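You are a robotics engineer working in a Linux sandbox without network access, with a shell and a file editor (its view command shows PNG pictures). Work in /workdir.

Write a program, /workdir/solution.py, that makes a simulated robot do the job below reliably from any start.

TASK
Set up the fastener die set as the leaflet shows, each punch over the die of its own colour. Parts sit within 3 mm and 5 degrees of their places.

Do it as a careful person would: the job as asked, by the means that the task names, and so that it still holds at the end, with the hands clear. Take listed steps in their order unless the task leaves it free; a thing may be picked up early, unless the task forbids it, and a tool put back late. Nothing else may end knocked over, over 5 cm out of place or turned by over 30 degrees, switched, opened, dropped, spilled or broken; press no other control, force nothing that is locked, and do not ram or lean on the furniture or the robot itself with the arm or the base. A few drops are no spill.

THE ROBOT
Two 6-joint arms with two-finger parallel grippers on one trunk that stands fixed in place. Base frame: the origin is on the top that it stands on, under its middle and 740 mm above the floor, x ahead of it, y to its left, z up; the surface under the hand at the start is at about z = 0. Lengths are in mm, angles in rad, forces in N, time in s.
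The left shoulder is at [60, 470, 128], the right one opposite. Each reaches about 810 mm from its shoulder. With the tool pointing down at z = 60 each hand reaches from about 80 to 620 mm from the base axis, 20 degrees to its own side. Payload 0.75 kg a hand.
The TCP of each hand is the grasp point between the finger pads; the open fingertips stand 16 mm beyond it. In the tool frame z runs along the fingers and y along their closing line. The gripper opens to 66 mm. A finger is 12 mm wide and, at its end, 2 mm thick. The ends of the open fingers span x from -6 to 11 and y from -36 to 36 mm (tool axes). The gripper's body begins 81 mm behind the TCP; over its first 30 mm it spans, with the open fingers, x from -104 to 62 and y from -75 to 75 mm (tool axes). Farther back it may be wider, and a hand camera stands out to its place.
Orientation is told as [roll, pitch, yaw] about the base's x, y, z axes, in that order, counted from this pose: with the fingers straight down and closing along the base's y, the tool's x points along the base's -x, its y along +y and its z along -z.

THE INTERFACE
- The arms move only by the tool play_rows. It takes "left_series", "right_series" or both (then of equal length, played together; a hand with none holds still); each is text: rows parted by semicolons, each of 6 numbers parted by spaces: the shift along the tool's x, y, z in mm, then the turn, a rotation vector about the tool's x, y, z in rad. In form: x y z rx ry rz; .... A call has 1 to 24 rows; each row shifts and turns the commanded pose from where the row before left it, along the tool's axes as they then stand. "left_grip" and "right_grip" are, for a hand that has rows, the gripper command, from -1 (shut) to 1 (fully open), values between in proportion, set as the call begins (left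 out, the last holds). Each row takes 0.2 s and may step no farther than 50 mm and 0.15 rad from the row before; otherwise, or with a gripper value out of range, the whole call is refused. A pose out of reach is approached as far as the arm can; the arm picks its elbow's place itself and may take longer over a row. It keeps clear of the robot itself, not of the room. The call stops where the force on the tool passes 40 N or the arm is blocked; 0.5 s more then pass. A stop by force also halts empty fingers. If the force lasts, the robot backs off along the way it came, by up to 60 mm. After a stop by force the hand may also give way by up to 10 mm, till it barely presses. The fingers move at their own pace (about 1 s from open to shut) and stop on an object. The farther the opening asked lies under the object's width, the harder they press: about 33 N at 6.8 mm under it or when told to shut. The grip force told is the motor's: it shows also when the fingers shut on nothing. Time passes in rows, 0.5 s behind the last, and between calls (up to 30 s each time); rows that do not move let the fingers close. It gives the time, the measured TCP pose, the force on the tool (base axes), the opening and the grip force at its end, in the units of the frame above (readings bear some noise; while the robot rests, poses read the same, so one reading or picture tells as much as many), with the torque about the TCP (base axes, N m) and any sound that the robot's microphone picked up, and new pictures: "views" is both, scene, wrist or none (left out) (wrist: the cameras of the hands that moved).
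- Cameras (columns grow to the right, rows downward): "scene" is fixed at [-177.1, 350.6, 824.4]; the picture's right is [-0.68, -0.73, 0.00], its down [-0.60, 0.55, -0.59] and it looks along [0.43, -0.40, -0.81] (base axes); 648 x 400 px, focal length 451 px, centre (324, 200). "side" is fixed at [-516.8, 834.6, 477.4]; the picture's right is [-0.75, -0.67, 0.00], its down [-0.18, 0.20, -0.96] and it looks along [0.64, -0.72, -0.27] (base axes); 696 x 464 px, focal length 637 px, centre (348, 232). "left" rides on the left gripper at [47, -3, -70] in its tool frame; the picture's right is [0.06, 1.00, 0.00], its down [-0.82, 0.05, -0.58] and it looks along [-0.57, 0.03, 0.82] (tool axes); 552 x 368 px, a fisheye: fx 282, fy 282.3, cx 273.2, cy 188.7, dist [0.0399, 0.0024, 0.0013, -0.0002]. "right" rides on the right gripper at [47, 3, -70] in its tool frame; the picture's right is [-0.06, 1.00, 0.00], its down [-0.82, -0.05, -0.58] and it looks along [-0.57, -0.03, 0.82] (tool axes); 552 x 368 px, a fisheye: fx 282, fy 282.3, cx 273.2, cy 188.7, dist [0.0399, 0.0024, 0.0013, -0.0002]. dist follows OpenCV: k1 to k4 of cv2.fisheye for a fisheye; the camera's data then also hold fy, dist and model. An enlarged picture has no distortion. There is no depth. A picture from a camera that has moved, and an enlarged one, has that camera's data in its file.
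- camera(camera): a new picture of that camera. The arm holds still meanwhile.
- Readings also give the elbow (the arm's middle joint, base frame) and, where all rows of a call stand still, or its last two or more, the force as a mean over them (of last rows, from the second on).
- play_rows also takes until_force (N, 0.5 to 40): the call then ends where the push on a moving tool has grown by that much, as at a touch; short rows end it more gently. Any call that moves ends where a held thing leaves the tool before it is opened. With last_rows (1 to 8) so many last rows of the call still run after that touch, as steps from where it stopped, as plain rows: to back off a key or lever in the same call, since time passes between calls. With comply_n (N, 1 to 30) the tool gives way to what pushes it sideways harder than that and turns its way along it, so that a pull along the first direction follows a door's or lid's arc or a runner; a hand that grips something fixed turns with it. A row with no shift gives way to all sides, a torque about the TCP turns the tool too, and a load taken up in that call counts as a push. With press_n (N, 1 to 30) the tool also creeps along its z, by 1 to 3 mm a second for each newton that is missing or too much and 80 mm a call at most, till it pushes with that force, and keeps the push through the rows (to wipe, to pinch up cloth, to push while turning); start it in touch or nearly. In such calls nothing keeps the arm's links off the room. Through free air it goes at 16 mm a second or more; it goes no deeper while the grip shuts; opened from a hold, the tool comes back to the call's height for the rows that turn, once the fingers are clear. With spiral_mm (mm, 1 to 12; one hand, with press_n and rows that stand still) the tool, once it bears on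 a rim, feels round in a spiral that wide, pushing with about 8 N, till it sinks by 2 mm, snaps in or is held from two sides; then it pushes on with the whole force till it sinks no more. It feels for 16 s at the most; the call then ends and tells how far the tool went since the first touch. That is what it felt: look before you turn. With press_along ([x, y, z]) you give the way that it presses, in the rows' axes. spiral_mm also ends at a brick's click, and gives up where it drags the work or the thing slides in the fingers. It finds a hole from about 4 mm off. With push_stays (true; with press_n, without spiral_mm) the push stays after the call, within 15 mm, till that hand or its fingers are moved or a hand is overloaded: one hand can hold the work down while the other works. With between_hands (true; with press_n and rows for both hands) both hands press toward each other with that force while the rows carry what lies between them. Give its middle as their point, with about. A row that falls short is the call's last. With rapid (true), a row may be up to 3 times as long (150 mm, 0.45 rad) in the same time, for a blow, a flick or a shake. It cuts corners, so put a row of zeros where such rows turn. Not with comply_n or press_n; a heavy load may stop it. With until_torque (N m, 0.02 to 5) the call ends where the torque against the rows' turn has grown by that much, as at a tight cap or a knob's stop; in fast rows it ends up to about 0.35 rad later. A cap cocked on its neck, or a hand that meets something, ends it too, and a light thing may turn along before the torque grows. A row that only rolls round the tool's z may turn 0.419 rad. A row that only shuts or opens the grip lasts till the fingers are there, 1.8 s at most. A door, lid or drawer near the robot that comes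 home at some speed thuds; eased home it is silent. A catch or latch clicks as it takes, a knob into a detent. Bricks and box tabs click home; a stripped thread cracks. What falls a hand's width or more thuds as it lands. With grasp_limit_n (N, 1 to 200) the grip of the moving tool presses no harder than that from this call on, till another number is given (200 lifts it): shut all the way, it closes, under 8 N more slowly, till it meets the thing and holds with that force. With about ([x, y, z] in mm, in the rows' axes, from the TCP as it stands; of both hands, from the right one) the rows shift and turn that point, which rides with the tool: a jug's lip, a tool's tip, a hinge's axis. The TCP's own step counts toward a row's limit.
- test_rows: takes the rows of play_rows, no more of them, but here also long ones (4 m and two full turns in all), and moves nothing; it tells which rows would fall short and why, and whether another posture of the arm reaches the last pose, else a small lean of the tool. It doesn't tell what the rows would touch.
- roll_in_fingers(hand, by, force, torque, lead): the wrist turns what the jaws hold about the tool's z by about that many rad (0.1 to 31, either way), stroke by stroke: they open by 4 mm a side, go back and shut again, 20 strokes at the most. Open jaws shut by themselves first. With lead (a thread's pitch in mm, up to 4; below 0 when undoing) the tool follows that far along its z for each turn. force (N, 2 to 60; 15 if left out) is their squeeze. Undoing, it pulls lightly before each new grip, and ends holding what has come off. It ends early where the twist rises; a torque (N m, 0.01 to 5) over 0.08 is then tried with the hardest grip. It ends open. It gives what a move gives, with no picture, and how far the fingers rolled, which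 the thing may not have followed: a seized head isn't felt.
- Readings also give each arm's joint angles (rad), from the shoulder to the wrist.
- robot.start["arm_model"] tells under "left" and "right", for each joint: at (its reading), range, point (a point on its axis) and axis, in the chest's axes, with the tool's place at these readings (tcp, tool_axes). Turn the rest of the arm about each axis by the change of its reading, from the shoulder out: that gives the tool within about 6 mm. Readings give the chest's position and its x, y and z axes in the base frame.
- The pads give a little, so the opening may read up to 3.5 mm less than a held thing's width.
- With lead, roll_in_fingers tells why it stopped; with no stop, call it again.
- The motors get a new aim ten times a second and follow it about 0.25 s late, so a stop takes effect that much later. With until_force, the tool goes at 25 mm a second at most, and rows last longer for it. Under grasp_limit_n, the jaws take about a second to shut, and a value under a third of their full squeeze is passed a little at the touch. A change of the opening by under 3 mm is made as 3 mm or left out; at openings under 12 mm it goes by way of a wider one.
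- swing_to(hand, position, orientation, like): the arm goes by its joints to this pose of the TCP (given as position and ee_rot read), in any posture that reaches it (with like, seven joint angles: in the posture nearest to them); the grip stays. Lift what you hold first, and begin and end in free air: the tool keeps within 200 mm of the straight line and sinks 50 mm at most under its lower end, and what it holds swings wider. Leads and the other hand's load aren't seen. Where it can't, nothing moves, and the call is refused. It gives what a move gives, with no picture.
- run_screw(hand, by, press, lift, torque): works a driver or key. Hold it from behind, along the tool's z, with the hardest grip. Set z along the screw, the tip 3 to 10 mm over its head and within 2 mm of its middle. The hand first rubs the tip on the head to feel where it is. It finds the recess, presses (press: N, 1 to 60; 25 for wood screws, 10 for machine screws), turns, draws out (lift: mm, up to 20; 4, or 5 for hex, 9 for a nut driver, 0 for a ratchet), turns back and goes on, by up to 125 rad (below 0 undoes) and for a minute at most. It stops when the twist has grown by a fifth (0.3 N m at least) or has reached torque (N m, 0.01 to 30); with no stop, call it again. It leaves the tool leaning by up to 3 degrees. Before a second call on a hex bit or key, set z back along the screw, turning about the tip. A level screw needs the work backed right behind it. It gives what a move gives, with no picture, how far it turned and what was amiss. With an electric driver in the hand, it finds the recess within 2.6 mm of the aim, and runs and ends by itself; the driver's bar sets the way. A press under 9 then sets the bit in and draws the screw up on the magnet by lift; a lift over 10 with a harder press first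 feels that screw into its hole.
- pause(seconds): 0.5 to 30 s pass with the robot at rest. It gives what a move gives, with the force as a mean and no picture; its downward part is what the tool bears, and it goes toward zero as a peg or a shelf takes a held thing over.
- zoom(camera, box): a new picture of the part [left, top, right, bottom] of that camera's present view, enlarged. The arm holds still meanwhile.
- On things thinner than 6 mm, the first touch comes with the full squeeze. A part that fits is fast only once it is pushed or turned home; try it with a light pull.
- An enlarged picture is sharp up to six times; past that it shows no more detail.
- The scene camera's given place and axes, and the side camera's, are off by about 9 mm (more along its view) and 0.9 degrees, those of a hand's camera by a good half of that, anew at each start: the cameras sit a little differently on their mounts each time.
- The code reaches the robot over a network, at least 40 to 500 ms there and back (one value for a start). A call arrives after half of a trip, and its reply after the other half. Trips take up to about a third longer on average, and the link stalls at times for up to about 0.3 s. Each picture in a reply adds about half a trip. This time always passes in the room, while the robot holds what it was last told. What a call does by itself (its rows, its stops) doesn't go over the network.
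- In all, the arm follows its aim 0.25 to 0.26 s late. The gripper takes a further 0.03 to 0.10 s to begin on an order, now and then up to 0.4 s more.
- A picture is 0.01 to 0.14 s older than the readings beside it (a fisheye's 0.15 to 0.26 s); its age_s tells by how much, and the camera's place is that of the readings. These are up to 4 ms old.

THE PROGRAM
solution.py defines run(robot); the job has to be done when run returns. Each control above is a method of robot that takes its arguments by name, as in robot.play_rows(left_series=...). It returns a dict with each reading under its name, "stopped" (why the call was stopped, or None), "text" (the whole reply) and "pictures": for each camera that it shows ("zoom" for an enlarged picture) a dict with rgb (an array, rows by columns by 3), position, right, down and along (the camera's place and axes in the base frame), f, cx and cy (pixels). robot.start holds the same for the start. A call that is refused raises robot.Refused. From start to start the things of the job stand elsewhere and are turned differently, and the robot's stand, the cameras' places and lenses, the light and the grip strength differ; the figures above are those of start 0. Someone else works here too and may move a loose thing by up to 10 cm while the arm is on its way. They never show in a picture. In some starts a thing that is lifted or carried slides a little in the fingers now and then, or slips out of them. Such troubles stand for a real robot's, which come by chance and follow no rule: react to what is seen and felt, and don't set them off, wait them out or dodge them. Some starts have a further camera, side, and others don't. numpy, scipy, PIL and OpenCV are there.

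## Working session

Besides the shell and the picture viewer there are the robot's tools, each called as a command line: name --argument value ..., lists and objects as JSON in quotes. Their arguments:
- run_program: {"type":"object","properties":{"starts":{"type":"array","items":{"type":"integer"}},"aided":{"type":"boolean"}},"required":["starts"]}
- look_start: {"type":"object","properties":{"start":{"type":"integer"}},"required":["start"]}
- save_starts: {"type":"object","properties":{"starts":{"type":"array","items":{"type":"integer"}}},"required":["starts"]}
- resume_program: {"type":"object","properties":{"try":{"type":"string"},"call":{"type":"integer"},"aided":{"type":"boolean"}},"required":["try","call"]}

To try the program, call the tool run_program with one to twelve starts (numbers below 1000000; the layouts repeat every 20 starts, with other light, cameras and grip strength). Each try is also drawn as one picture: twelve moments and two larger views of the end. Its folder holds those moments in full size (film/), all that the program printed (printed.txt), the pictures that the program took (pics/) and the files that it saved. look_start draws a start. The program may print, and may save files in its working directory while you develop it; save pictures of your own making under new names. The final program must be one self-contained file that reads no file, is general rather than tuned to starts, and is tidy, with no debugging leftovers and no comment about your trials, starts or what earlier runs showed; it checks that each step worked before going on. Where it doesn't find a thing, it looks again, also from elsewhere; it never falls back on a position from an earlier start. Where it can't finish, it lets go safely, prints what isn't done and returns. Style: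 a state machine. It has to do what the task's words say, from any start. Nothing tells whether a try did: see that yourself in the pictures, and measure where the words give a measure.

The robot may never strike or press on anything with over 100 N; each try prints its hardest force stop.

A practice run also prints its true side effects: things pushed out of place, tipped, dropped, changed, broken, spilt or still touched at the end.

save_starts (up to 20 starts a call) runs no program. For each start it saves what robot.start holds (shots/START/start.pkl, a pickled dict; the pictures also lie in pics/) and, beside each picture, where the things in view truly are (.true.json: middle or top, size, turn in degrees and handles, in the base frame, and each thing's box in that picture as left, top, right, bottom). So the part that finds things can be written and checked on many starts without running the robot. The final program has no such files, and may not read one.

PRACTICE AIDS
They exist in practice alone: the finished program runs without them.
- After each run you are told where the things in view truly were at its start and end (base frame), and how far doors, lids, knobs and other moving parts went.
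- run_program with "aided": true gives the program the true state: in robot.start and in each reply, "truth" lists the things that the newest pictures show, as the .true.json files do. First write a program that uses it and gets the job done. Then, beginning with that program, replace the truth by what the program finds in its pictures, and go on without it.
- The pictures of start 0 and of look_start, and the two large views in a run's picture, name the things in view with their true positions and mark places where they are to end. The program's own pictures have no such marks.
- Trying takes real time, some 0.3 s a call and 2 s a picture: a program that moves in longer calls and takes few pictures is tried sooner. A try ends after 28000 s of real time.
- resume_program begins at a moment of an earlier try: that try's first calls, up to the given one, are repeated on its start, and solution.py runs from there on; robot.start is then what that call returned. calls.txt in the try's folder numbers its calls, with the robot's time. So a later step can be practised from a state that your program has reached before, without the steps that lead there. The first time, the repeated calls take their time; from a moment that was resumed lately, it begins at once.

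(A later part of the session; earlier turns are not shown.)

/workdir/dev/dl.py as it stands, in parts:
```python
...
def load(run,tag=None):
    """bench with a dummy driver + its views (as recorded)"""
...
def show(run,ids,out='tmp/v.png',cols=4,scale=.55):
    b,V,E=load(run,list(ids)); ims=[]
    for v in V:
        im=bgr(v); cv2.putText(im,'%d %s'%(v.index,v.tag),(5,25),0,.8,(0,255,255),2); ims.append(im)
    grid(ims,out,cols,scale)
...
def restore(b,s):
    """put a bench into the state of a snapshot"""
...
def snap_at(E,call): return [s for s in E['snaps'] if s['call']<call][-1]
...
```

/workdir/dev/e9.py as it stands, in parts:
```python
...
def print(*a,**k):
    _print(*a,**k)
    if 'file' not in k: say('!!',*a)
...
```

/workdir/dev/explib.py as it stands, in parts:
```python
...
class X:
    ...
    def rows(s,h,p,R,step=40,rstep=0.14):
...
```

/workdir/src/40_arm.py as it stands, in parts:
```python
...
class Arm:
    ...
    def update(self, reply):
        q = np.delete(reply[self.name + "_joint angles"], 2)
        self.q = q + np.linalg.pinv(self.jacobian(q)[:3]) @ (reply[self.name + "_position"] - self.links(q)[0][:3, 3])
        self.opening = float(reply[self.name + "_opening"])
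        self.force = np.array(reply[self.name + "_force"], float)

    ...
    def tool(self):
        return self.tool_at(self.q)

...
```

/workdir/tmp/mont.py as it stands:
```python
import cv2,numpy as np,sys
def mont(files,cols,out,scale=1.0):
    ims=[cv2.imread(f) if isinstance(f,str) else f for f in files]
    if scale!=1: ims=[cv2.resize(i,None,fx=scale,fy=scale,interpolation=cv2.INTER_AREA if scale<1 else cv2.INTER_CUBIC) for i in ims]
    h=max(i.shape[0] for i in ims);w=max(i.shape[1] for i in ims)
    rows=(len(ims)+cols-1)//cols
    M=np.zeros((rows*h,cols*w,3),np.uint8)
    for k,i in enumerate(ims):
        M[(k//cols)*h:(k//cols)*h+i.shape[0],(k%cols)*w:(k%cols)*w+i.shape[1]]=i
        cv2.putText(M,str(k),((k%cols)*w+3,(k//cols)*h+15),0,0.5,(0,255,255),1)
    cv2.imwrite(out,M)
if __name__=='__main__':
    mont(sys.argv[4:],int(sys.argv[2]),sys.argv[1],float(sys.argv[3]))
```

```bash
cd /workdir && cat dev/dl.py; sed -n 105,131p runs/019_start305/say.txt | cut -c1-140; sed -n 268,274p runs/019_start304/calls.txt | cut -c1-400
```

```text
import glob,json,pickle,sys,os,time
for _f in sorted(glob.glob('/workdir/src/*.py')): exec(compile(open(_f).read(),_f,'exec'))
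sys.path.insert(0,'/workdir/tmp')
from mont import mont
np.set_printoptions(precision=2,suppress=True,linewidth=170)
def loadpic(fn):
    d=json.load(open(fn.replace('.png','.json'))); d['rgb']=cv2.imread(fn)[:,:,::-1]; return d
def zooms(run):
    """(file, last readings, kwargs) for each zoom in an explib log"""
    L=pickle.load(open(run+'/log.pkl','rb')); fs=sorted(glob.glob(run+'/pics/*_zoom.png'),key=lambda f:int(os.path.basename(f).split('_')[0])); out=[]; last=None
    for n,k,d in L:
        if 'left_position' in d: last=d
        if n=='zoom': out.append((fs[len(out)],last,k))
    return out
def draw(view,model,T,im=None,col=(0,0,255),k=1):
    if im is None: im=cv2.resize(view.rgb[:,:,::-1],None,fx=k,fy=k,interpolation=cv2.INTER_CUBIC)
    for u in project_edges(view,model,T)[1]:
        if abs(u).max()<5000: cv2.circle(im,tuple((((u+.5)*k-.5)*16).round().astype(int).tolist()),16,col,-1,cv2.LINE_AA,4)
    return im
def shapefit(make,params,data,iters=6,spread=[10,10,10,.05,.05,.05],widths=(2,1.5,1.2,1,1,1,1,1,1,1,1,1)):
    """make(params)->model(eye)->(edges,visible mask); data: [[view,T]]"""
    names=list(params)
    for it in range(iters):
        H=np.eye(len(names))*0.5; g=np.zeros(len(names)); sup=[]
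        m=make(params)
        def vis(eye):
            e,k=m(eye); return e[k]
        for d in data:
            v=d[0]; f=refine(v,vis,d[1],spread,2); d[1]=T=f.T; sup.append(f.support)
            eye=apply(inv(T),v.T[:3,3]); e,k=m(eye)
            P,uv,n=project_edges(v,vis,T)
            Js=np.array([((v.project(apply(T,make({**params,a:params[a]+.01})(eye)[0][k,:3]))-uv)*n).sum(1)/.01 for a in names]).T
            S=np.diag(spread) if np.ndim(spread)==1 else spread
            Jp=np.array([((v.project(apply(nudged(T,c*1e-3),e[k,:3]))-uv)*n).sum(1)/1e-3 for c in S.T]).T
            o,s=v.edges_across(uv,n,6); near=s*np.exp(-.5*(o/widths[it])**2); t=near.sum(1); aim=(near*o).sum(1)/(t+1e-9); w=t/(t+.15)
            A=Jp.T@(Jp*w[:,None])+np.eye(Jp.shape[1]); C=Js.T@(Jp*w[:,None]); Ai=np.linalg.inv(A)
            H+=Js.T@(Js*w[:,None])-C@Ai@C.T; g+=Js.T@(w*aim)-C@Ai@(Jp.T@(w*aim))
        st=np.linalg.solve(H,g); params={a:float(params[a]+x) for a,x in zip(names,st)}
    print(np.mean(sup).round(3),{a:round(x,2) for a,x in params.items()})
    return params
def aims(run,name):
    """per call: index, control, aims of rows, q after"""
    L=pickle.load(open(run+'/log.pkl','rb')); st=L[0][2]; a=Arm(name,st); out=[]; C=None
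    for i,(n,k,d) in enumerate(L):
        if 'left_position' not in d: continue
        a.update(d); A=[]
        if n=='swing_to' and k['hand']==name: C=pose(k['position'],Rotation.from_euler('xyz',k['orientation']).as_matrix()@TOOL_DOWN); A=[a.read_joints(C)]
        elif n=='play_rows' and name+'_series' in k:
            for r in k[name+'_series'].split(';'):
                r=np.array(r.split(),float); C=C@pose(r[:3],rot(r[3:])); A.append(a.read_joints(C))
        elif C is not None: A=[a.read_joints(C)]
        if A: out.append((i,n,np.array(A),a.q.copy(),d))
    return a,out
def truth(s):
    out=[]
    for f in glob.glob(f'/workdir/shots/{s%20}/pics/*.true.json'):
        for t in json.load(open(f))['things']:
            if not any(o['name']==t['name'] and norm(np.array(o['centre'])-t['centre'])<3 for o in out): out.append(t)
    return out
def load(run,tag=None):
    """bench with a dummy driver + its views (as recorded)"""
    L=pickle.load(open(run+'/log.pkl','rb')); V,E=pickle.load(open(run+'/views.pkl','rb'))
    class R: start=L[0][2]
    for h in ('left','right'):
        f=sorted(glob.glob(run+'/pics/*_%s.png'%h)); R.start['pictures'][h]['rgb']=cv2.imread(f[0])[:,:,::-1] if f else np.zeros((368,552,3),np.uint8)
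    d=Driver(R); b=Bench(d); fs=sorted(glob.glob(run+'/pics/*_zoom.png'),key=lambda f:int(os.path.basename(f).split('_')[0])); out=[]
    for i,(f,m) in enumerate(zip(fs,V)):
        if tag is not None and not (i in tag if not isinstance(tag,str) else m['tag'].startswith(tag)): continue
        a=d.arms[m['arm']=='right']; v=View(loadpic(f),m['T'],d.table_tones[a]); v.arm=a; v.q=m['q']; v.index=i; v.tag=m['tag']; v.meta=m
        if 'hidden' in m: v.hidden=cv2.imdecode(m['hidden'],0)
        else:
            for h in finger_hulls(m['opening']): v.hide(apply(a.tool_at(v.q),h),.05*v.f)
            for s in b.robot_solids(a)+a.moving_solids(v.q)[:1]: v.hide(s.hull())
        out.append(v)
    return b,out,E
def bgr(v):
    im=v.rgb[:,:,::-1].copy(); im[cv2.morphologyEx(v.hidden,cv2.MORPH_GRADIENT,np.ones((2,2),np.uint8))>0]=(255,0,255); return im
def rtruth(run,last=False):
    """things seen during an aided run (first or last sighting)"""
    L=pickle.load(open(run+'/log.pkl','rb')); out=[]
    for n,k,d in (L[::-1] if last else L):
        for t in d.get('truth') or []:
            same=[o for o in out if o['name']==t['name']]
            if not same or t['name'] in('die spring','leaflet') and len(same)<2 and norm(np.array(same[0]['centre'])-t['centre'])>15: out.append(t)
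    return out
def loadcal(run,tag=None):
    b,V,E=load(run,tag); x,b.base=E['cal']
    for a,e in zip(b.arms,x[3:].reshape(2,-1)): a.correct(e*ARM_SPREAD)
    return b,V,E
def planrgb(V,z=0):
    tot=np.zeros(PLAN.shape,np.float32); c=np.zeros(PLAN.shape[:2]+(1,),np.float32)
    for v in V:
        uv=v.project(PLAN+z*EZ); s=v.shows(uv)[...,None]; tot+=sample(v.rgb,uv)[...,::-1]*s; c+=s
    return (tot/np.maximum(c,1)).astype(np.uint8)
def planpx(p): return tuple(int(round(x)) for x in (np.array(p[:2])-PLAN[0,0,:2])/PLAN_CELL)
def closeups(r):
    b,V,E=loadcal(r,'spot')
    for v in V:
        for so in LEAFLET.solids: v.hide(so.moved(E['leaflet']).hull(),5) if apply(inv(E['leaflet']@BOARD),v.T[:3,3])[1]>0 else 0
    return b,[[v for v in V if v.tag=='spot%02d'%k] for k in range(len(E['spots']))],E
def nm(t): return t['name'][:2]+t['name'].split()[1][:2]
def show(run,ids,out='tmp/v.png',cols=4,scale=.55):
    b,V,E=load(run,list(ids)); ims=[]
    for v in V:
        im=bgr(v); cv2.putText(im,'%d %s'%(v.index,v.tag),(5,25),0,.8,(0,255,255),2); ims.append(im)
    grid(ims,out,cols,scale)
def grid(ims,out='tmp/v.png',cols=4,scale=.55):
    ims=[cv2.resize(i,None,fx=scale,fy=scale,interpolation=cv2.INTER_AREA) for i in ims]
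    while len(ims)%cols: ims.append(ims[0]*0)
    cv2.imwrite(out,np.vstack([np.hstack(ims[i:i+cols]) for i in range(0,len(ims),cols)]))
def restore(b,s):
    """put a bench into the state of a snapshot"""
    if s['x'] is not None:
        for a,e in zip(b.arms,s['x'][3:].reshape(2,-1)): a.correct(e*ARM_SPREAD)
    b.base,b.leaflet,b.bare=s['base'],s['leaflet'],s['bare']; b.wood={p:s['wood'][p.name] for p in (HOLDER,REST) if p.name in s['wood']}
    b.beyond=[Solid(T,h,opaque=False) for T,h in s['beyond']]
    for p,(T,se) in zip(b.parts,s['parts']): p.T,p.seated=T,se
    for a,q in zip(b.arms,s['q']): a.q=q
    b.working=b.arms[s['working']=='right']
def snap_at(E,call): return [s for s in E['snaps'] if s['call']<call][-1]
def part(b,name): return next(p for p in b.parts if p.name==name)
357   plan snap die right beta 0 open 36.0 stop None
357 == APPROACH snap die t=667 cpu=60
362   sight snap die v113 sup 0.84 seen 0.00 [ 0.2 -0.5 -0.  -0.1  0.1 -0. ]
362 == GRASP snap die t=677 cpu=60
363   straight z=52.1 [-0.1 -0.1  0.   0.1 -0.  -0.2] F [0.2 1.  3.1]
363   settle [-0.1 -0.1  0.   0.1 -0.  -0.2] F [0.2 1.  3.1]
364   straight z=28.1 [ 0.3  0.3  1.1  0.1 -0.  -0.2] F [0.5 1.4 3.1]
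364   settle [ 0.3  0.3  1.1  0.1 -0.  -0.2] F [0.5 1.4 3.1]
366   grip 0 18.7
367   straight z=75.7 [-0.6  0.1 -1.1 -0.3  0.4 -0. ] F [ 1.2  1.4 -4.7]
367 == CARRY snap die t=688 cpu=60
369   sight snap die v114 sup 0.83 seen 0.00 [ 0.2  0.5  1.3 -0.1  0.  -0. ]
373   sight snap die v115 sup 0.90 seen 0.00 [-0.  -0.1 -0.2  0.1 -0.1 -0. ]
373 == INSERT snap die t=696 cpu=61
374   straight z=59.7 [-0.8  0.7  0.9  0.2 -0.1  0.1] F [1.7 0.5 2.8]
376   seat v116 [ 0.1 -0.  -0.7 -0.  -0.1  0. ]
377   sight snap die v117 sup 0.84 seen 0.00 [ 0.1 -0.1 -0.1 -0.1 -0.1  0. ]
378   straight z=54.2 [-0.7  0.9 -0.4  0.2 -0.1  0.1] F [0.7 0.5 1.6]
379   settle [ 0.4  0.1 -0.7  0.  -0.1  0. ] F [-2.2 -1.   0.8]
380   straight z=45.7 [ 0.5 -0.4 -0.2 -0.1 -0.1  0. ] F [0.1 0.5 2.7]
381   straight z=40.2 [-0.1 -0.   1.3 -0.  -0.2  0.2] F [ 1.3 -0.1  2.8]
381 == RELEASE snap die t=708 cpu=61
383   grip 36.0 35.8
384   straight z=76.2 [-0.1 -1.4 -0.1 -0.  -0.1 -0. ] F [-0.6  0.3 -4.6]
386   sight snap die v118 sup 0.91 seen 0.00 [-0.2 -0.2  0.3 -0.2 -0.  -0. ]
386 == CHOOSE  t=714 cpu=61
386   plan eyelet die right beta 0 open 36.0 stop None
268 463.1 s zoom
269 463.4 s zoom
270 465.1 s play_rows
271 466.4 s play_rows
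272 467.8 s play_rows
273 468.9 s pause
274 469.8 s swing_to
```

```bash
cd /workdir && cat src/20_view.py src/60_find.py; cat dev/log.py
```

```text
# ---------------------------------------------------------------- pictures and edge fitting

EDGE_HALF = 0.015      # contrast per pixel at which an edge counts half
EDGE_BINS = 8
SHAPE_TOLERANCE = 0.12
# Each colour's green and warm tone, in light that leaves the table neither warm nor cold.
COLOURS = [("green", 0.2, 0), ("grey", 0.02, -0.03), ("grey", 0.04, 0.1), ("wood", 0.07, 0.3), ("brass", 0.22, 0.4),
           ("red", -0.35, 0.45), ("blue", -0.04, -0.33)]


def camera_pose(picture):
    u, _, v = np.linalg.svd(np.array([picture[k] for k in ("right", "down", "along")], float).T)
    return pose(picture["position"], u @ v)


def sample(image, uv):
    uv = np.asarray(uv, np.float32)
    flat = uv.reshape(-1, 2)
    padded = np.zeros((max(1, -(-len(flat) // 1024)) * 1024, 2), np.float32)
    padded[:len(flat)] = np.clip(flat, -1e4, 1e4)
    out = cv2.remap(image, padded.reshape(-1, 1024, 2), None, cv2.INTER_LINEAR, borderMode=cv2.BORDER_REPLICATE)
    return out.reshape((-1,) + image.shape[2:])[:len(flat)].reshape(uv.shape[:-1] + image.shape[2:])


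class View:
    """A picture without distortion, and the pose T of its camera."""

    def __init__(self, picture, T=None, usual_table=(4.9, 0, 0)):
        self.rgb = np.ascontiguousarray(picture["rgb"], np.uint8)
        self.T = camera_pose(picture) if T is None else T
        self.f = float(picture["f"])
        self.centre = np.array([picture["cx"], picture["cy"]], float) - 0.5
        self.size = np.array(self.rgb.shape[1::-1])
        self.hidden = np.zeros(self.rgb.shape[:2], np.uint8)
        self.usual_table = usual_table
        self._edge_maps = {}

    @property
    def tones(self):
        """How light, how green and how warm each pixel is."""
        r, g, b = cv2.split(np.log(cv2.GaussianBlur(self.rgb.astype(np.float32), (0, 0), 0.8) + 25))
        return cv2.merge([(r + g + b) / 3, g - (r + b) / 2, (r - b) / 2])

    def table_tones(self):
        """How light and how warm the table looks."""
        tones = self.tones[::4, ::4]
        green = tones[(tones[..., 1] > 0.15) & (np.abs(tones[..., 2]) < 0.16)]
        return np.float32(np.median(green, axis=0) * [1, 0, 1] if len(green) > 2000 else self.usual_table)

    def colours(self):
        light, green, warm = cv2.split(self.tones - self.table_tones)
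        nearest = np.argmin([(green - g) ** 2 + (warm - w) ** 2 for _, g, w in COLOURS], axis=0)
        return np.uint8(np.where((nearest <= 2) & (light < -0.6), len(COLOURS), nearest))

    def coloured(self, *names):
        """The pixels that have one of the named colours; a dark grey or green is 'black'."""
        return np.array([name in names for name, _, _ in COLOURS] + ["black" in names])[self.colours]

    def coils(self):
        """The inside of blue patches. Edges there are left out, or a spring's coils would be taken for its ends."""
        blue = cv2.morphologyEx(np.uint8(self.coloured("blue")), cv2.MORPH_CLOSE, np.ones((7, 7), np.uint8))
        return cv2.erode(blue, cv2.getStructuringElement(cv2.MORPH_ELLIPSE, (7, 7)))

    def project(self, points):
        q = apply(inv(self.T), points)
        return q[..., :2] / np.maximum(q[..., 2:], 1.0) * self.f + self.centre

    def rays(self, uv):
        n = (np.asarray(uv, float) - self.centre) / self.f
        return unit(np.concatenate([n, np.ones(n.shape[:-1] + (1,))], -1)) @ self.T[:3, :3].T

    def at_height(self, uv, z):
        d = self.rays(uv)
        return self.T[:3, 3] + d * (z - self.T[2, 3]) / np.minimum(d[..., 2:], -1e-3)

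    def pixels_per_mm(self, point):
        return self.f / max(apply(inv(self.T), point)[2], 1.0)

    def shows(self, uv):
        inside = np.all((uv > 2) & (uv < self.size - 3), axis=-1)
        return inside & (sample(self.hidden, uv) == 0)

    def hull_mask(self, points, grow=0):
        """The pixels covered by the convex hull of points."""
        mask = np.zeros_like(self.hidden)
        depth = apply(inv(self.T), points)[:, 2] - 10
        front = depth > 0
        share = depth[front, None, None] / (depth[front, None, None] - depth[~front, None])
        cuts = points[front, None] + share * (points[~front] - points[front, None])
        points = np.vstack([points[front], cuts.reshape(-1, 3)])
        if len(points) >= 3:
            hull = cv2.convexHull(np.clip(self.project(points), -1e5, 1e5).round().astype(np.int32))
            cv2.fillConvexPoly(mask, hull, 255)
            if grow >= 1:
                cv2.polylines(mask, [hull], True, 255, int(2 * grow))
        return mask

    def hide(self, points, grow=0):
        self.hidden = self.hidden | self.hull_mask(points, grow)
        self._edge_maps = {}

    def edge_maps(self, cell):
        """Coarse maps of edge strength, one for each direction of the edge's normal."""
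        if cell not in self._edge_maps:
            small = cv2.GaussianBlur(self.tones, (0, 0), 0.3 * cell)
            gx, gy = (cv2.Sobel(small, cv2.CV_32F, *d) / 8 for d in ((1, 0), (0, 1)))
            xx, yy, xy = (gx * gx).sum(2), (gy * gy).sum(2), (gx * gy).sum(2)
            power = np.hypot(xx - yy, 2 * xy)
            strength, twice = power / (power + EDGE_HALF ** 2), np.arctan2(2 * xy, xx - yy)
            maps = []
            for k in range(EDGE_BINS):
                layer = strength * np.cos(twice - np.float32(2 * np.pi * k / EDGE_BINS)).clip(-0.3, 1)
                layer[self.coils > 0], layer[self.hidden > 0] = 0, 0.1
                maps.append(cv2.GaussianBlur(layer, (0, 0), 0.45 * cell)[::cell, ::cell])
            self._edge_maps[cell] = np.array(maps)
        return self._edge_maps[cell]

    def edges_across(self, uv, normals, reach):
        """The strongest edges on the lines through uv along normals: their offsets and strengths."""
        steps = np.arange(-reach - 2, reach + 3)
        along = normals[:, ::-1] * [1, -1]
        lines = uv[:, None] + steps[None, :, None] * normals[:, None]
        tones = sum(sample(self.tones, lines + k * along[:, None]) for k in (-1.5, 0, 1.5)) / 3
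        slope = norm(tones[:, 2:] - tones[:, :-2]) / 2
        before, here, after = slope[:, :-2], slope[:, 1:-1], slope[:, 2:]
        peak = (here > before) & (here >= after) & (self.shows(lines) & (sample(self.coils, lines) == 0))[:, 2:-2]
        offset = steps[2:-2] + np.clip(0.5 * (after - before) / np.maximum(2 * here - before - after, 1e-9), -1, 1)
        strength = np.where(peak, here ** 2 / (here ** 2 + EDGE_HALF ** 2), 0)
        best = np.argsort(-strength, axis=1)[:, :5]
        return np.take_along_axis(offset, best, 1), np.take_along_axis(strength, best, 1)


def line_edge(a, b, spacing):
    """Samples along a straight edge: rows of point and direction."""
    a, b = np.array(a, float), np.array(b, float)
    count = max(2, int(norm(b - a) / spacing))
    t = (np.arange(count)[:, None] + 0.5) / count
    return np.hstack([a + t * (b - a), np.tile(unit(b - a), (count, 1))])


def ring_edge(centre, radius, count):
    t = (np.arange(count) + 0.5) * 2 * np.pi / count
    c, s, zero = np.cos(t), np.sin(t), np.zeros(count)
    return np.hstack([np.array(centre) + radius * np.c_[c, s, zero], np.c_[-s, c, zero]])


def rectangle_edge(centre, half_x, half_y, spacing):
    corners = np.array(centre) + np.array([[-1, -1, 0], [1, -1, 0], [1, 1, 0], [-1, 1, 0]]) * [half_x, half_y, 0]
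    return np.vstack([line_edge(corners[i - 1], corners[i], spacing) for i in range(4)])


def box_edges(eye, half, spacing):
    """The top edges of a box about the origin, and those of its bottom edges that face eye."""
    top, bottom = (rectangle_edge(z * EZ, *half[:2], spacing) for z in (half[2], -half[2]))
    return np.vstack([top, bottom[((eye - bottom[:, :3]) * np.cross(bottom[:, 3:], EZ)).sum(1) > 0]])


def flank_edges(eye, x, radius, low, high, spacing):
    """The two outlines of an upright cylinder at (x, 0), seen from eye."""
    away = np.hypot(eye[0] - x, eye[1])
    if away < radius * 1.05:
        return np.zeros((0, 6))
    toward, half = np.arctan2(eye[1], eye[0] - x), np.arccos(radius / away)
    feet = [x * EX + radius * heading(toward + side * half) for side in (-1, 1)]
    return np.vstack([line_edge(foot + low * EZ, foot + high * EZ, spacing) for foot in feet])


def behind_cylinder(points, eye, x, radius, low, high):
    """Which points an upright cylinder at (x, 0) hides from eye."""
    d = eye - points
    p = points[:, :2] - [x, 0]
    rise = np.where(np.abs(d[:, 2]) < 1e-6, 1e-6, d[:, 2])
    t = np.sort([(low - points[:, 2]) / rise, (high - points[:, 2]) / rise], axis=0).clip(0, 1)
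    nearest = np.clip(-(p * d[:, :2]).sum(1) / np.maximum((d[:, :2] ** 2).sum(1), 1e-9), t[0], t[1])
    return (t[1] - t[0] > 1e-4) & (norm(p + nearest[:, None] * d[:, :2]) < radius)


class Fit:
    """A model's pose T found in a view. support is the share of its edges that the picture bears out,
    seen the share that lay in sight, and weight the inverse covariance of a change of T."""

    def __init__(self, T, support=0.0, seen=0.0, weight=np.zeros((6, 6))):
        self.T, self.support, self.seen, self.weight = T, support, seen, weight

    @property
    def score(self):
        return self.support * self.seen + 0.3 * (1 - self.seen)


def project_edges(view, model, T):
    """A model's edge samples in the picture: points, pixels and normals."""
    edges = model(apply(inv(T), view.T[:3, 3]))
    points = apply(T, edges[:, :3])
    uv = view.project(points)
    tangent = unit(view.project(apply(T, edges[:, :3] + 0.05 * edges[:, 3:])) - uv)
    return points, uv, tangent[:, ::-1] * [1, -1]


def measure_edges(view, model, T, blur):
    """For each edge sample in sight: how many pixels a change of T moves it, the offsets and strengths of the
    picture's edges near it, and the picture's scale. Last comes the number of all samples."""
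    points, uv, normals = project_edges(view, model, T)
    shown = view.shows(uv)
    points, uv, normals = points[shown], uv[shown], normals[shown]
    q = apply(inv(view.T), points)
    scale = view.f / q[:, 2]
    pull = np.c_[normals, -(normals * q[:, :2]).sum(1) / q[:, 2]] * scale[:, None] @ view.T[:3, :3].T
    reach = int(2.5 * np.clip(blur * view.pixels_per_mm(T[:3, 3]), 1, 40)) + 2
    offset, strength = view.edges_across(uv, normals, reach)
    return np.hstack([pull, np.cross(points - T[:3, 3], pull)]), offset, strength, scale, [len(shown)]


def refine(views, model, T, spread, blur, anchor=None):
    """Pull a model onto the pictures' edges. The columns of spread are the changes of the pose that are
    to be expected about anchor; blur is how many millimetres off the edges may lie at first."""
    anchor = T if anchor is None else anchor
    spread = np.diag(spread) if np.ndim(spread) == 1 else spread
    x = np.linalg.lstsq(spread, change_to(anchor, T), rcond=None)[0]
    finest = max(0.9 / max(view.pixels_per_mm(T[:3, 3]) for view in views), SHAPE_TOLERANCE)
    blur = max(blur, 1.5 * finest)
    for stage in np.geomspace(blur, 1.3 * finest, 2 + int(np.log2(blur / finest))):
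        T = nudged(anchor, spread @ x)
        measured = [measure_edges(view, model, T, stage) for view in views]
        full, offset, strength, scale, counts = map(np.concatenate, zip(*measured))
        if len(full) < 8:
            return Fit(T)
        J, step = full @ spread, np.zeros(len(x))
        for narrowing in (1, 1, 0.7, 0.55):
            width = np.maximum(max(narrowing * stage, SHAPE_TOLERANCE) * scale, 0.9)
            near = strength * np.exp(-0.5 * ((offset - (J @ step)[:, None]) / width[:, None]) ** 2)
            total = near.sum(1)
            aim = (near * offset).sum(1) / (total + 1e-9)
            w = total / (total + 0.15) / (1.5 * width) ** 2
            step = np.linalg.solve(J.T @ (J * w[:, None]) + np.eye(len(x)), J.T @ (w * aim) - x)
        x = x + step
    return Fit(nudged(anchor, spread @ x), float(near.max(1).mean()), len(full) / counts.sum(),
               full.T @ (full * w[:, None]))


def polish(views, model, fit, spread, anchor=None, tries=10):
    """Try a fit again from poses that look much the same: close edges are easily taken for one another."""
    anchor = fit.T if anchor is None else anchor
    spread = np.diag(spread) if np.ndim(spread) == 1 else spread
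    for noise in np.random.default_rng(0).normal(size=(tries, spread.shape[1])):
        leeway = np.linalg.cholesky(np.linalg.inv(0.004 * spread.T @ fit.weight @ spread + np.eye(len(noise))))
        other = refine(views, model, nudged(fit.T, 0.7 * spread @ leeway @ noise), spread, 1.0, anchor)
        fit = max(fit, other, key=lambda fit: fit.score)
    return fit


def slide(view, model, T, n, cell):
    """How well a model's edges match the picture when shifted by -n to n cells of so many pixels."""
    _, uv, normals = project_edges(view, model, T)
    maps = view.edge_maps(cell)
    padded = np.pad(maps, ((0, 0), (2 * n + 1,) * 2, (2 * n + 1,) * 2), constant_values=0.1)
    at = np.clip(np.round(uv / cell), -n - 1, np.array(maps.shape[:0:-1]) + n).astype(int) + n + 1
    bins = np.round(np.arctan2(normals[:, 1], normals[:, 0]) * EDGE_BINS / np.pi).astype(int) % EDGE_BINS
    total = np.zeros((2 * n + 1,) * 2, np.float32)
    for k, (u, v) in zip(bins, at):
        total += padded[k, v:v + 2 * n + 1, u:u + 2 * n + 1]
    return total / len(uv)


def peaks(scores, count, size):
    """The rows and columns of the highest peaks of a map."""
    found = np.argwhere(scores >= cv2.dilate(scores, np.ones((size, size), np.uint8)))
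    return found[np.argsort(-scores[tuple(found.T)])[:count]]


# ---------------------------------------------------------------- finding things in pictures

WORK_AREA = box((-320, -585, -1), (680, 585, 1))
PLAN_CELL = 2.5
PLAN = np.dstack(np.meshgrid(np.arange(-500, 900, PLAN_CELL), np.arange(-650, 650, PLAN_CELL), 0)).astype(np.float32)


def plan_of(views, colours, z):
    """A map of the table at height z: the share of the views that show one of the colours there, nan if unseen."""
    sums = np.zeros(PLAN.shape[:2] + (2,), np.float32)
    cell_to_point = np.array([[PLAN_CELL, 0, 0, 0], [0, PLAN_CELL, 0, 0], [*PLAN[0, 0, :2], z, 1]]).T
    for view in views:
        lens = np.array([[view.f, 0, view.centre[0], 0], [0, view.f, view.centre[1], 0], [0, 0, 1, 0]])
        layers = np.dstack([view.coloured(*colours) & (view.hidden == 0), view.hidden == 0]).astype(np.float32)
        sums += cv2.warpPerspective(layers, lens @ inv(view.T) @ cell_to_point, PLAN.shape[1::-1],
                                    flags=cv2.INTER_LINEAR | cv2.WARP_INVERSE_MAP)
    return np.where(sums[..., 1] > 0.5, sums[..., 0] / np.maximum(sums[..., 1], 0.5), np.nan)


def match_outline(inside, around, solids, count):
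    """The poses on the table where the solids' outline has most of one map within it and of another around it."""
    inside, around = np.nan_to_num(inside, nan=0.55), np.nan_to_num(around, nan=0.3)
    n = int(max(norm(solid.hull()[:, :2]).max() for solid in solids) / PLAN_CELL) + 8
    grid = np.dstack(np.meshgrid(np.arange(-n, n + 1), np.arange(-n, n + 1), 1)) * PLAN_CELL
    best, best_yaw = np.zeros((2,) + inside.shape, np.float32)
    for yaw in np.arange(0, 180, 5) * DEG:
        away = distance_to(solids, grid @ rot(yaw * EZ))
        score = sum(cv2.filter2D(layer, -1, np.float32(zone / zone.sum()), borderType=cv2.BORDER_CONSTANT)
                    for layer, zone in ((inside, away < 0), (around, (away > 2) & (away < 16))))
        best_yaw[score > best] = yaw
        best = np.maximum(best, score)
    return [(best[i, j], pose(PLAN[i, j], rot(best_yaw[i, j] * EZ))) for i, j in peaks(best, count, 13)]


def sight_base(view, T):
    """Fit the base in a view whose camera may be some degrees off, so that it only seems to be near T."""
    eye, guesses = view.T[:3, 3], []
    ray, n = T[:3, 3] - eye, int(0.04 * view.f)
    for spin, stretch in itertools.product(np.arange(-7.5, 8, 2.5), (-0.07, -0.035, 0, 0.035, 0.07)):
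        guess = nudged(T, np.r_[stretch * ray, spin * DEG * unit(ray)])
        scores = slide(view, base_edges, guess, n, 4)
        for i, j in peaks(scores, 3, 5):
            swing = turn_onto(ray, view.rays(view.project(T[:3, 3]) + 4 * np.array([j - n, i - n])))
            guesses.append((scores[i, j], pose(eye, swing) @ shifted(guess, -eye)))
    guesses.sort(key=lambda guess: -guess[0])
    spread = [15] * 3 + [0.07] * 3
    fit = max((refine([view], base_edges, guess, spread, blur) for _, guess in guesses[:4] for blur in (2, 4)),
              key=lambda fit: fit.score)
    return polish([view], base_edges, fit, spread)


ON_TABLE = np.diag([8, 8, 1, 0.005, 0.005, 0.08])       # how a thing that stands flat may differ from its outline's match


def showing(views, model, T):
    """The views that show a good share of a model."""
    return [view for view in views if view.shows(project_edges(view, model, T)[1]).mean() > 0.15]


def best_fit(views, model, guesses, spread, blur):
    views = showing(views, model, guesses[0])
    fits = [refine(views, model, guess, spread, blur) for guess in guesses if views]
    return max(fits, key=lambda fit: fit.support, default=Fit(guesses[0]))


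def find_leaflet(views, base):
    """The leaflet covers a patch where no view shows the table, and it faces the base."""
    green = np.clip(5 * plan_of(views, ["green"], 0), 0, 1)
    fits = [(score, best_fit(views, LEAFLET.edges, [T if (inv(T) @ base)[1, 3] < 0 else half_turned(T)], ON_TABLE, 8))
            for score, T in match_outline(1 - green, green, LEAFLET.boxes[:1], 3)]
    return max(fits, key=lambda item: item[0] + item[1].score)[1]


def find_plate(views):
    red = plan_of(views, ["red"], 14)
    leans = [pose(z * EZ, rot(np.array([roll, pitch, 0]) * DEG))
             for z, roll, pitch in [(7, 0, 0), (19, 0, 0), (15, 0, 12), (15, 0, -12), (16, 22, 0), (16, -22, 0)]]
    return max((best_fit(views, PLATE.edges, [T @ lean for lean in leans], PLATE.spread(T, 8, 0.25), 5)
                for _, T in match_outline(np.nan_to_num(red), 1 - red, PLATE.solids, 2)), key=lambda fit: fit.support)


def find_wood(views, prop):
    wood = plan_of(views, ["wood"], 1.6 * prop.boxes[0].half[2])
    around = np.clip(2 * plan_of(views, ["green"], 0), 0, 1)
    return max((best_fit(views, prop.edges, [T], ON_TABLE, 4) for _, T in match_outline(wood, around, prop.boxes, 3)),
               key=lambda fit: fit.support)


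def odd_spots(views):
    """The places where something small stands out from the table, the plainest first."""
    score = 0
    for z in (8, 22, 37):
        odd = 1 - plan_of(views, ["green"], z)
        seen, odd = np.float32(np.isfinite(odd)), np.nan_to_num(odd)
        around = (cv2.blur(odd, (37, 37)) + 0.03) / (cv2.blur(seen, (37, 37)) + 0.03)
        score = np.maximum(score, cv2.GaussianBlur(odd, (0, 0), 1.8) - 2 * np.maximum(around - 0.12, 0))
    score[WORK_AREA.distance(PLAN) > 0] = 0
    spots = []
    for i, j in peaks(score, 30, 5):
        if score[i, j] > 0.35 and all(norm(PLAN[i, j, :2] - spot[:2]) > 17 for spot in spots):
            spots.append(PLAN[i, j] + 20 * EZ)
    return spots


UPRIGHT = np.array([EZ, -EZ])
ANY_WAY = np.array([rot(lean * DEG * heading(yaw)) @ EZ for lean in (0, 15, 30, 45, 60, 76, 90, 110, 135, 180)
                    for yaw in np.linspace(0, 2 * np.pi, 1 + int(31 * np.sin(lean * DEG)), False)])
NEARBY = np.mgrid[-15:16, -15:16, -3:38].reshape(3, -1).T
AIM_DOUBT = np.diag([1.2] * 3 + [0.01] * 3) ** 2      # how far two calibrated views may disagree


def fit_each(views, model, T, spread, blur):
    """Fit a model in each view by itself, and take the pose on which they agree best."""
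    fits = [refine([view], model, T, spread, blur) for view in views]
    weights = [np.linalg.inv(4 * np.linalg.inv(fit.weight + 1e-3 * np.eye(6)) + AIM_DOUBT) for fit in fits]
    change = np.linalg.solve(sum(weights), sum(w @ change_to(T, fit.T) for w, fit in zip(weights, fits)))
    seen = np.array([fit.seen for fit in fits]) + 1e-6
    return Fit(nudged(T, change), np.average([fit.support for fit in fits], weights=seen), seen.mean(), sum(weights))


def search_part(views, shape, spot, axes):
    """The best fit of a round part near spot, with its axis near one of axes."""
    guesses = []
    for axis in axes:
        T = resting(shape, pose(spot, turn_onto(EZ, axis)))
        scores = 0
        for view in views:
            cell = max(2, round(view.pixels_per_mm(spot)))
            match = cv2.dilate(slide(view, shape.edges, T, 36, cell), np.ones((2, 2), np.uint8))
            scores += sample(match, (view.project(T[:3, 3] + NEARBY) - view.project(T[:3, 3])) / cell + 36.5)
        for k in {scores.argmax(), np.argmax(scores * (NEARBY[:, 2] ** 2 < 2))}:
            guesses.append((scores[k], shifted(T, NEARBY[k])))
    guesses.sort(key=lambda guess: -guess[0])
    turn = 0.02 if axes is UPRIGHT else 0.15
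    fits = [fit_each(views, shape.edges, T, shape.spread(T, 1.5, turn), 1.5) for _, T in guesses[:8]]
    T = max(fits, key=lambda fit: fit.support).T
    for blur in (1.2, 0.8):
        fit = fit_each(views, shape.edges, T, shape.spread(T, 0.7, turn / 3), blur)
        T = fit.T
    return fit


def search_near(view, shape, T, spread, covers):
    """The best fit of a part in one view, from guesses strewn about T and slid to where they match best."""
    scale, reach = view.pixels_per_mm(T[:3, 3]), int(norm(spread.T).max())
    cell = max(2, round(0.35 * scale))
    n, guesses = int(1.5 * reach * scale / cell) + 1, []
    for noise in np.random.default_rng(0).normal(size=(50 * reach, spread.shape[1])):
        guess = nudged(T, spread @ noise)
        scores = slide(view, shape.edges, guess, n, cell)
        i, j = peaks(scores, 1, 3)[0]
        guesses.append((scores[i, j], shifted(guess, view.T[:3, :2] @ [j - n, i - n] * cell / scale)))
    guesses.sort(key=lambda guess: -guess[0])
    model = unhidden(shape.edges, T, covers)
    fits = [refine([view], model, guess, spread, blur, T) for _, guess in [(1, T)] + guesses[:6 + 2 * reach] for blur in (0.7, 1.4)]
    return polish([view], model, max(fits, key=lambda fit: fit.score), spread, T)


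def search_plate(views, T):
    """The best fit of the plate near T, however it leans."""
    guesses = [T @ pose(rotation=rot(np.array([roll, pitch, 0]) * DEG)) for roll in range(-20, 21, 10) for pitch in (-5, 0, 5)]
    fit = max((fit_each(views, PLATE.edges, guess, PLATE.spread(T, 4, 0.1), 3) for guess in guesses), key=lambda fit: fit.support)
    for blur in (1.5, 1):
        fit = fit_each(views, PLATE.edges, fit.T, PLATE.spread(T, 1, 0.02), blur)
    return fit


def finish_of(views, solids):
    """The finish that a part shows within its outline."""
    tones = []
    for view in views:
        inside = np.any([view.hull_mask(solid.hull()) for solid in solids], axis=0) & (view.hidden == 0)
        tones.append(view.tones[inside] - view.table_tones)
    light, _, warm = np.vstack(tones).mean(0)
    return min(FINISHES, key=lambda name: np.hypot(0.4 * (light - FINISHES[name][0]), warm - FINISHES[name][1]))


def recognise(views, spot, parts, axes):
    """Which of the small parts, if any, the views show near spot: (support, part, pose)."""
    found = [(0.0, None, None)]
    for shape, kinds in ((PLAIN_DIE, DIES.values()), (PUNCH, [PUNCH]), (SPRING, [SPRING])):
        fit = search_part(views, shape, spot, axes)
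        if fit.support > 0.4 and fit.seen > 0.3:
            finish = finish_of(views, placed(shape.solids, fit.T))
            part = next((part for part in parts if part.finish == finish and part.shape in kinds), None)
            if (finish == "blue") == (shape is SPRING):
                found.append((fit.support, part, part and right_way_round(views, part.shape, fit.T)))
    return max(found, key=lambda item: item[0] + 0.08 * (item[1] is not None))


def right_way_round(views, shape, T):
    """A die's outline is the same end for end; its working end tells which way it stands."""
    return max((T, upended(T)), key=lambda T: dish_evidence(views, shape, T)) if shape in DIES.values() else T


def dish_evidence(views, shape, T):
    """How plainly the views show a die's working end at the +z end of T; below zero if that end is bare."""
    evidence = 0.0
    for view in views:
        fit = refine([view], PLAIN_DIE.edges, T, shape.spread(T, 1, 0.01), 1.2)
        if unit(view.T[:3, 3] - T[:3, 3]) @ T[:3, 2] > 0.25 and fit.seen > 0.8:
            dish = refine([view], lambda eye: shape.rims[norm(shape.rims[:, :2]) < 8], fit.T, shape.spread(T, 0.1, 0.001), 0.3)
            evidence += dish.support - 0.25
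    return evidence


import pickle,time,traceback
np.set_printoptions(precision=2,suppress=True,linewidth=200)
class Logged:
    def __init__(s,r):
        s.r=r; s.start=r.start; s.Refused=r.Refused; s.log=[('start',{},s.strip(r.start))]; s.truth={}; s.note(r.start)
    def note(s,r):
        for t in r.get('truth') or []: s.truth[t['name']]=t
    def strip(s,r):
        d=dict(r); d['pictures']={k:{a:b for a,b in v.items() if a!='rgb'} for k,v in (r.get('pictures') or {}).items()}; return d
    def __getattr__(s,name):
        def f(**k):
            t=time.time(); r=getattr(s.r,name)(**k); d=s.strip(r); d['wall']=time.time()-t; d['cpu']=time.process_time(); s.log.append((name,k,d)); s.note(r); return r
        return f
LOG=[]
def say(*a):
    with open('say.txt','a') as f: print(len(LOG[0].log)-1 if LOG else '',*a,file=f)
VIEWS=[]
_look=Bench.look
def _look2(self,points):
    v=_look(self,points); arm=v.arm; VIEWS.append(dict(arm=arm.name,q=v.q,T=v.T.copy(),opening=arm.opening,hidden=cv2.imencode('.png',v.hidden)[1],call=len(LOG[0].log)-1,tag=TAG[0])); v.index=len(VIEWS)-1; return v
Bench.look=_look2
cv2.setNumThreads(1)
_learn=Bench.learn
def _learn2(self,view,fit):
    say('learn',view.arm.name,view.T[:3,3].round(),'sup %.2f seen %.2f'%(fit.support,fit.seen),change_to(self.base,fit.T)*[1,1,1,57,57,57]); _learn(self,view,fit)
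    EXTRA['cal']=(self.calibration.x.copy(),self.base.copy())
Bench.learn=_learn2
TAG=['']
EXTRA={}
def logged(main):
    def run(robot):
        r=Logged(robot); LOG.append(r)
        try: main(r)
        except Exception: say(traceback.format_exc()); print('CRASH',traceback.format_exc()[-150:])
        finally:
            pickle.dump(r.log,open('log.pkl','wb')); pickle.dump((VIEWS,EXTRA),open('views.pkl','wb'))
    return run
```

```bash
cd /workdir && cat > tmp/n.py <<'E'
exec(open('dev/dl.py').read())
run,a,z=sys.argv[1],int(sys.argv[2]),int(sys.argv[3]); run='runs/'+run
L=pickle.load(open(run+'/log.pkl','rb')); b,V,E=load(run,[]); restore(b,snap_at(E,z)); arm=b.working
for i in range(a,z+1):
    n,k,d=L[i]
    if 'left_position' in d:
        arm.update(d); rows=k.get(arm.name+'_series')
        s=np.array([r.split() for r in rows.split(';')],float).sum(0)*[1,1,1,57,57,57] if rows else ''
        print(i,n,arm.tool[:3,3],(arm.q*1000).round(),arm.force,s, 'OOR' if 'out of reach' in d['text'] else '')
E
python tmp/n.py 019_start304 266 273; python - <<'E'
exec(open('dev/dl.py').read())
show('runs/019_start305',[113,118],cols=2,scale=.8)
E
```

```text
266 play_rows [312.51 -24.75  60.13] [  913.   467.  1547.   457.   943. -1272.] [-0.3  1.7  2. ] [14.65 -0.56 22.56 -0.97  0.48  0.99] 
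267 pause [312.51 -24.75  60.13] [  913.   467.  1547.   457.   943. -1272.] [-0.3  2.   2.4]  
270 play_rows [313.05 -24.47  54.  ] [  913.   477.  1552.   463.   930. -1281.] [1.  1.4 2. ] [ 2.47 -0.07  5.06 -0.08 -0.09  0.04] 
271 play_rows [310.76 -25.46  51.96] [  913.   480.  1555.   469.   937. -1281.] [0.7 2.7 2. ] [ 0.56  1.87 -0.01 -0.53  0.16  0.75] 
272 play_rows [309.16 -27.74  51.52] [  910.   480.  1556.   471.   952. -1281.] [ 1.1  3.  -3. ] [-5.52 -1.76 -9.82  0.9  -1.01 -1.09] 
273 pause [309.25 -27.73  51.52] [  911.   480.  1555.   469.   951. -1281.] [ 1.   2.3 -3.7]  
```

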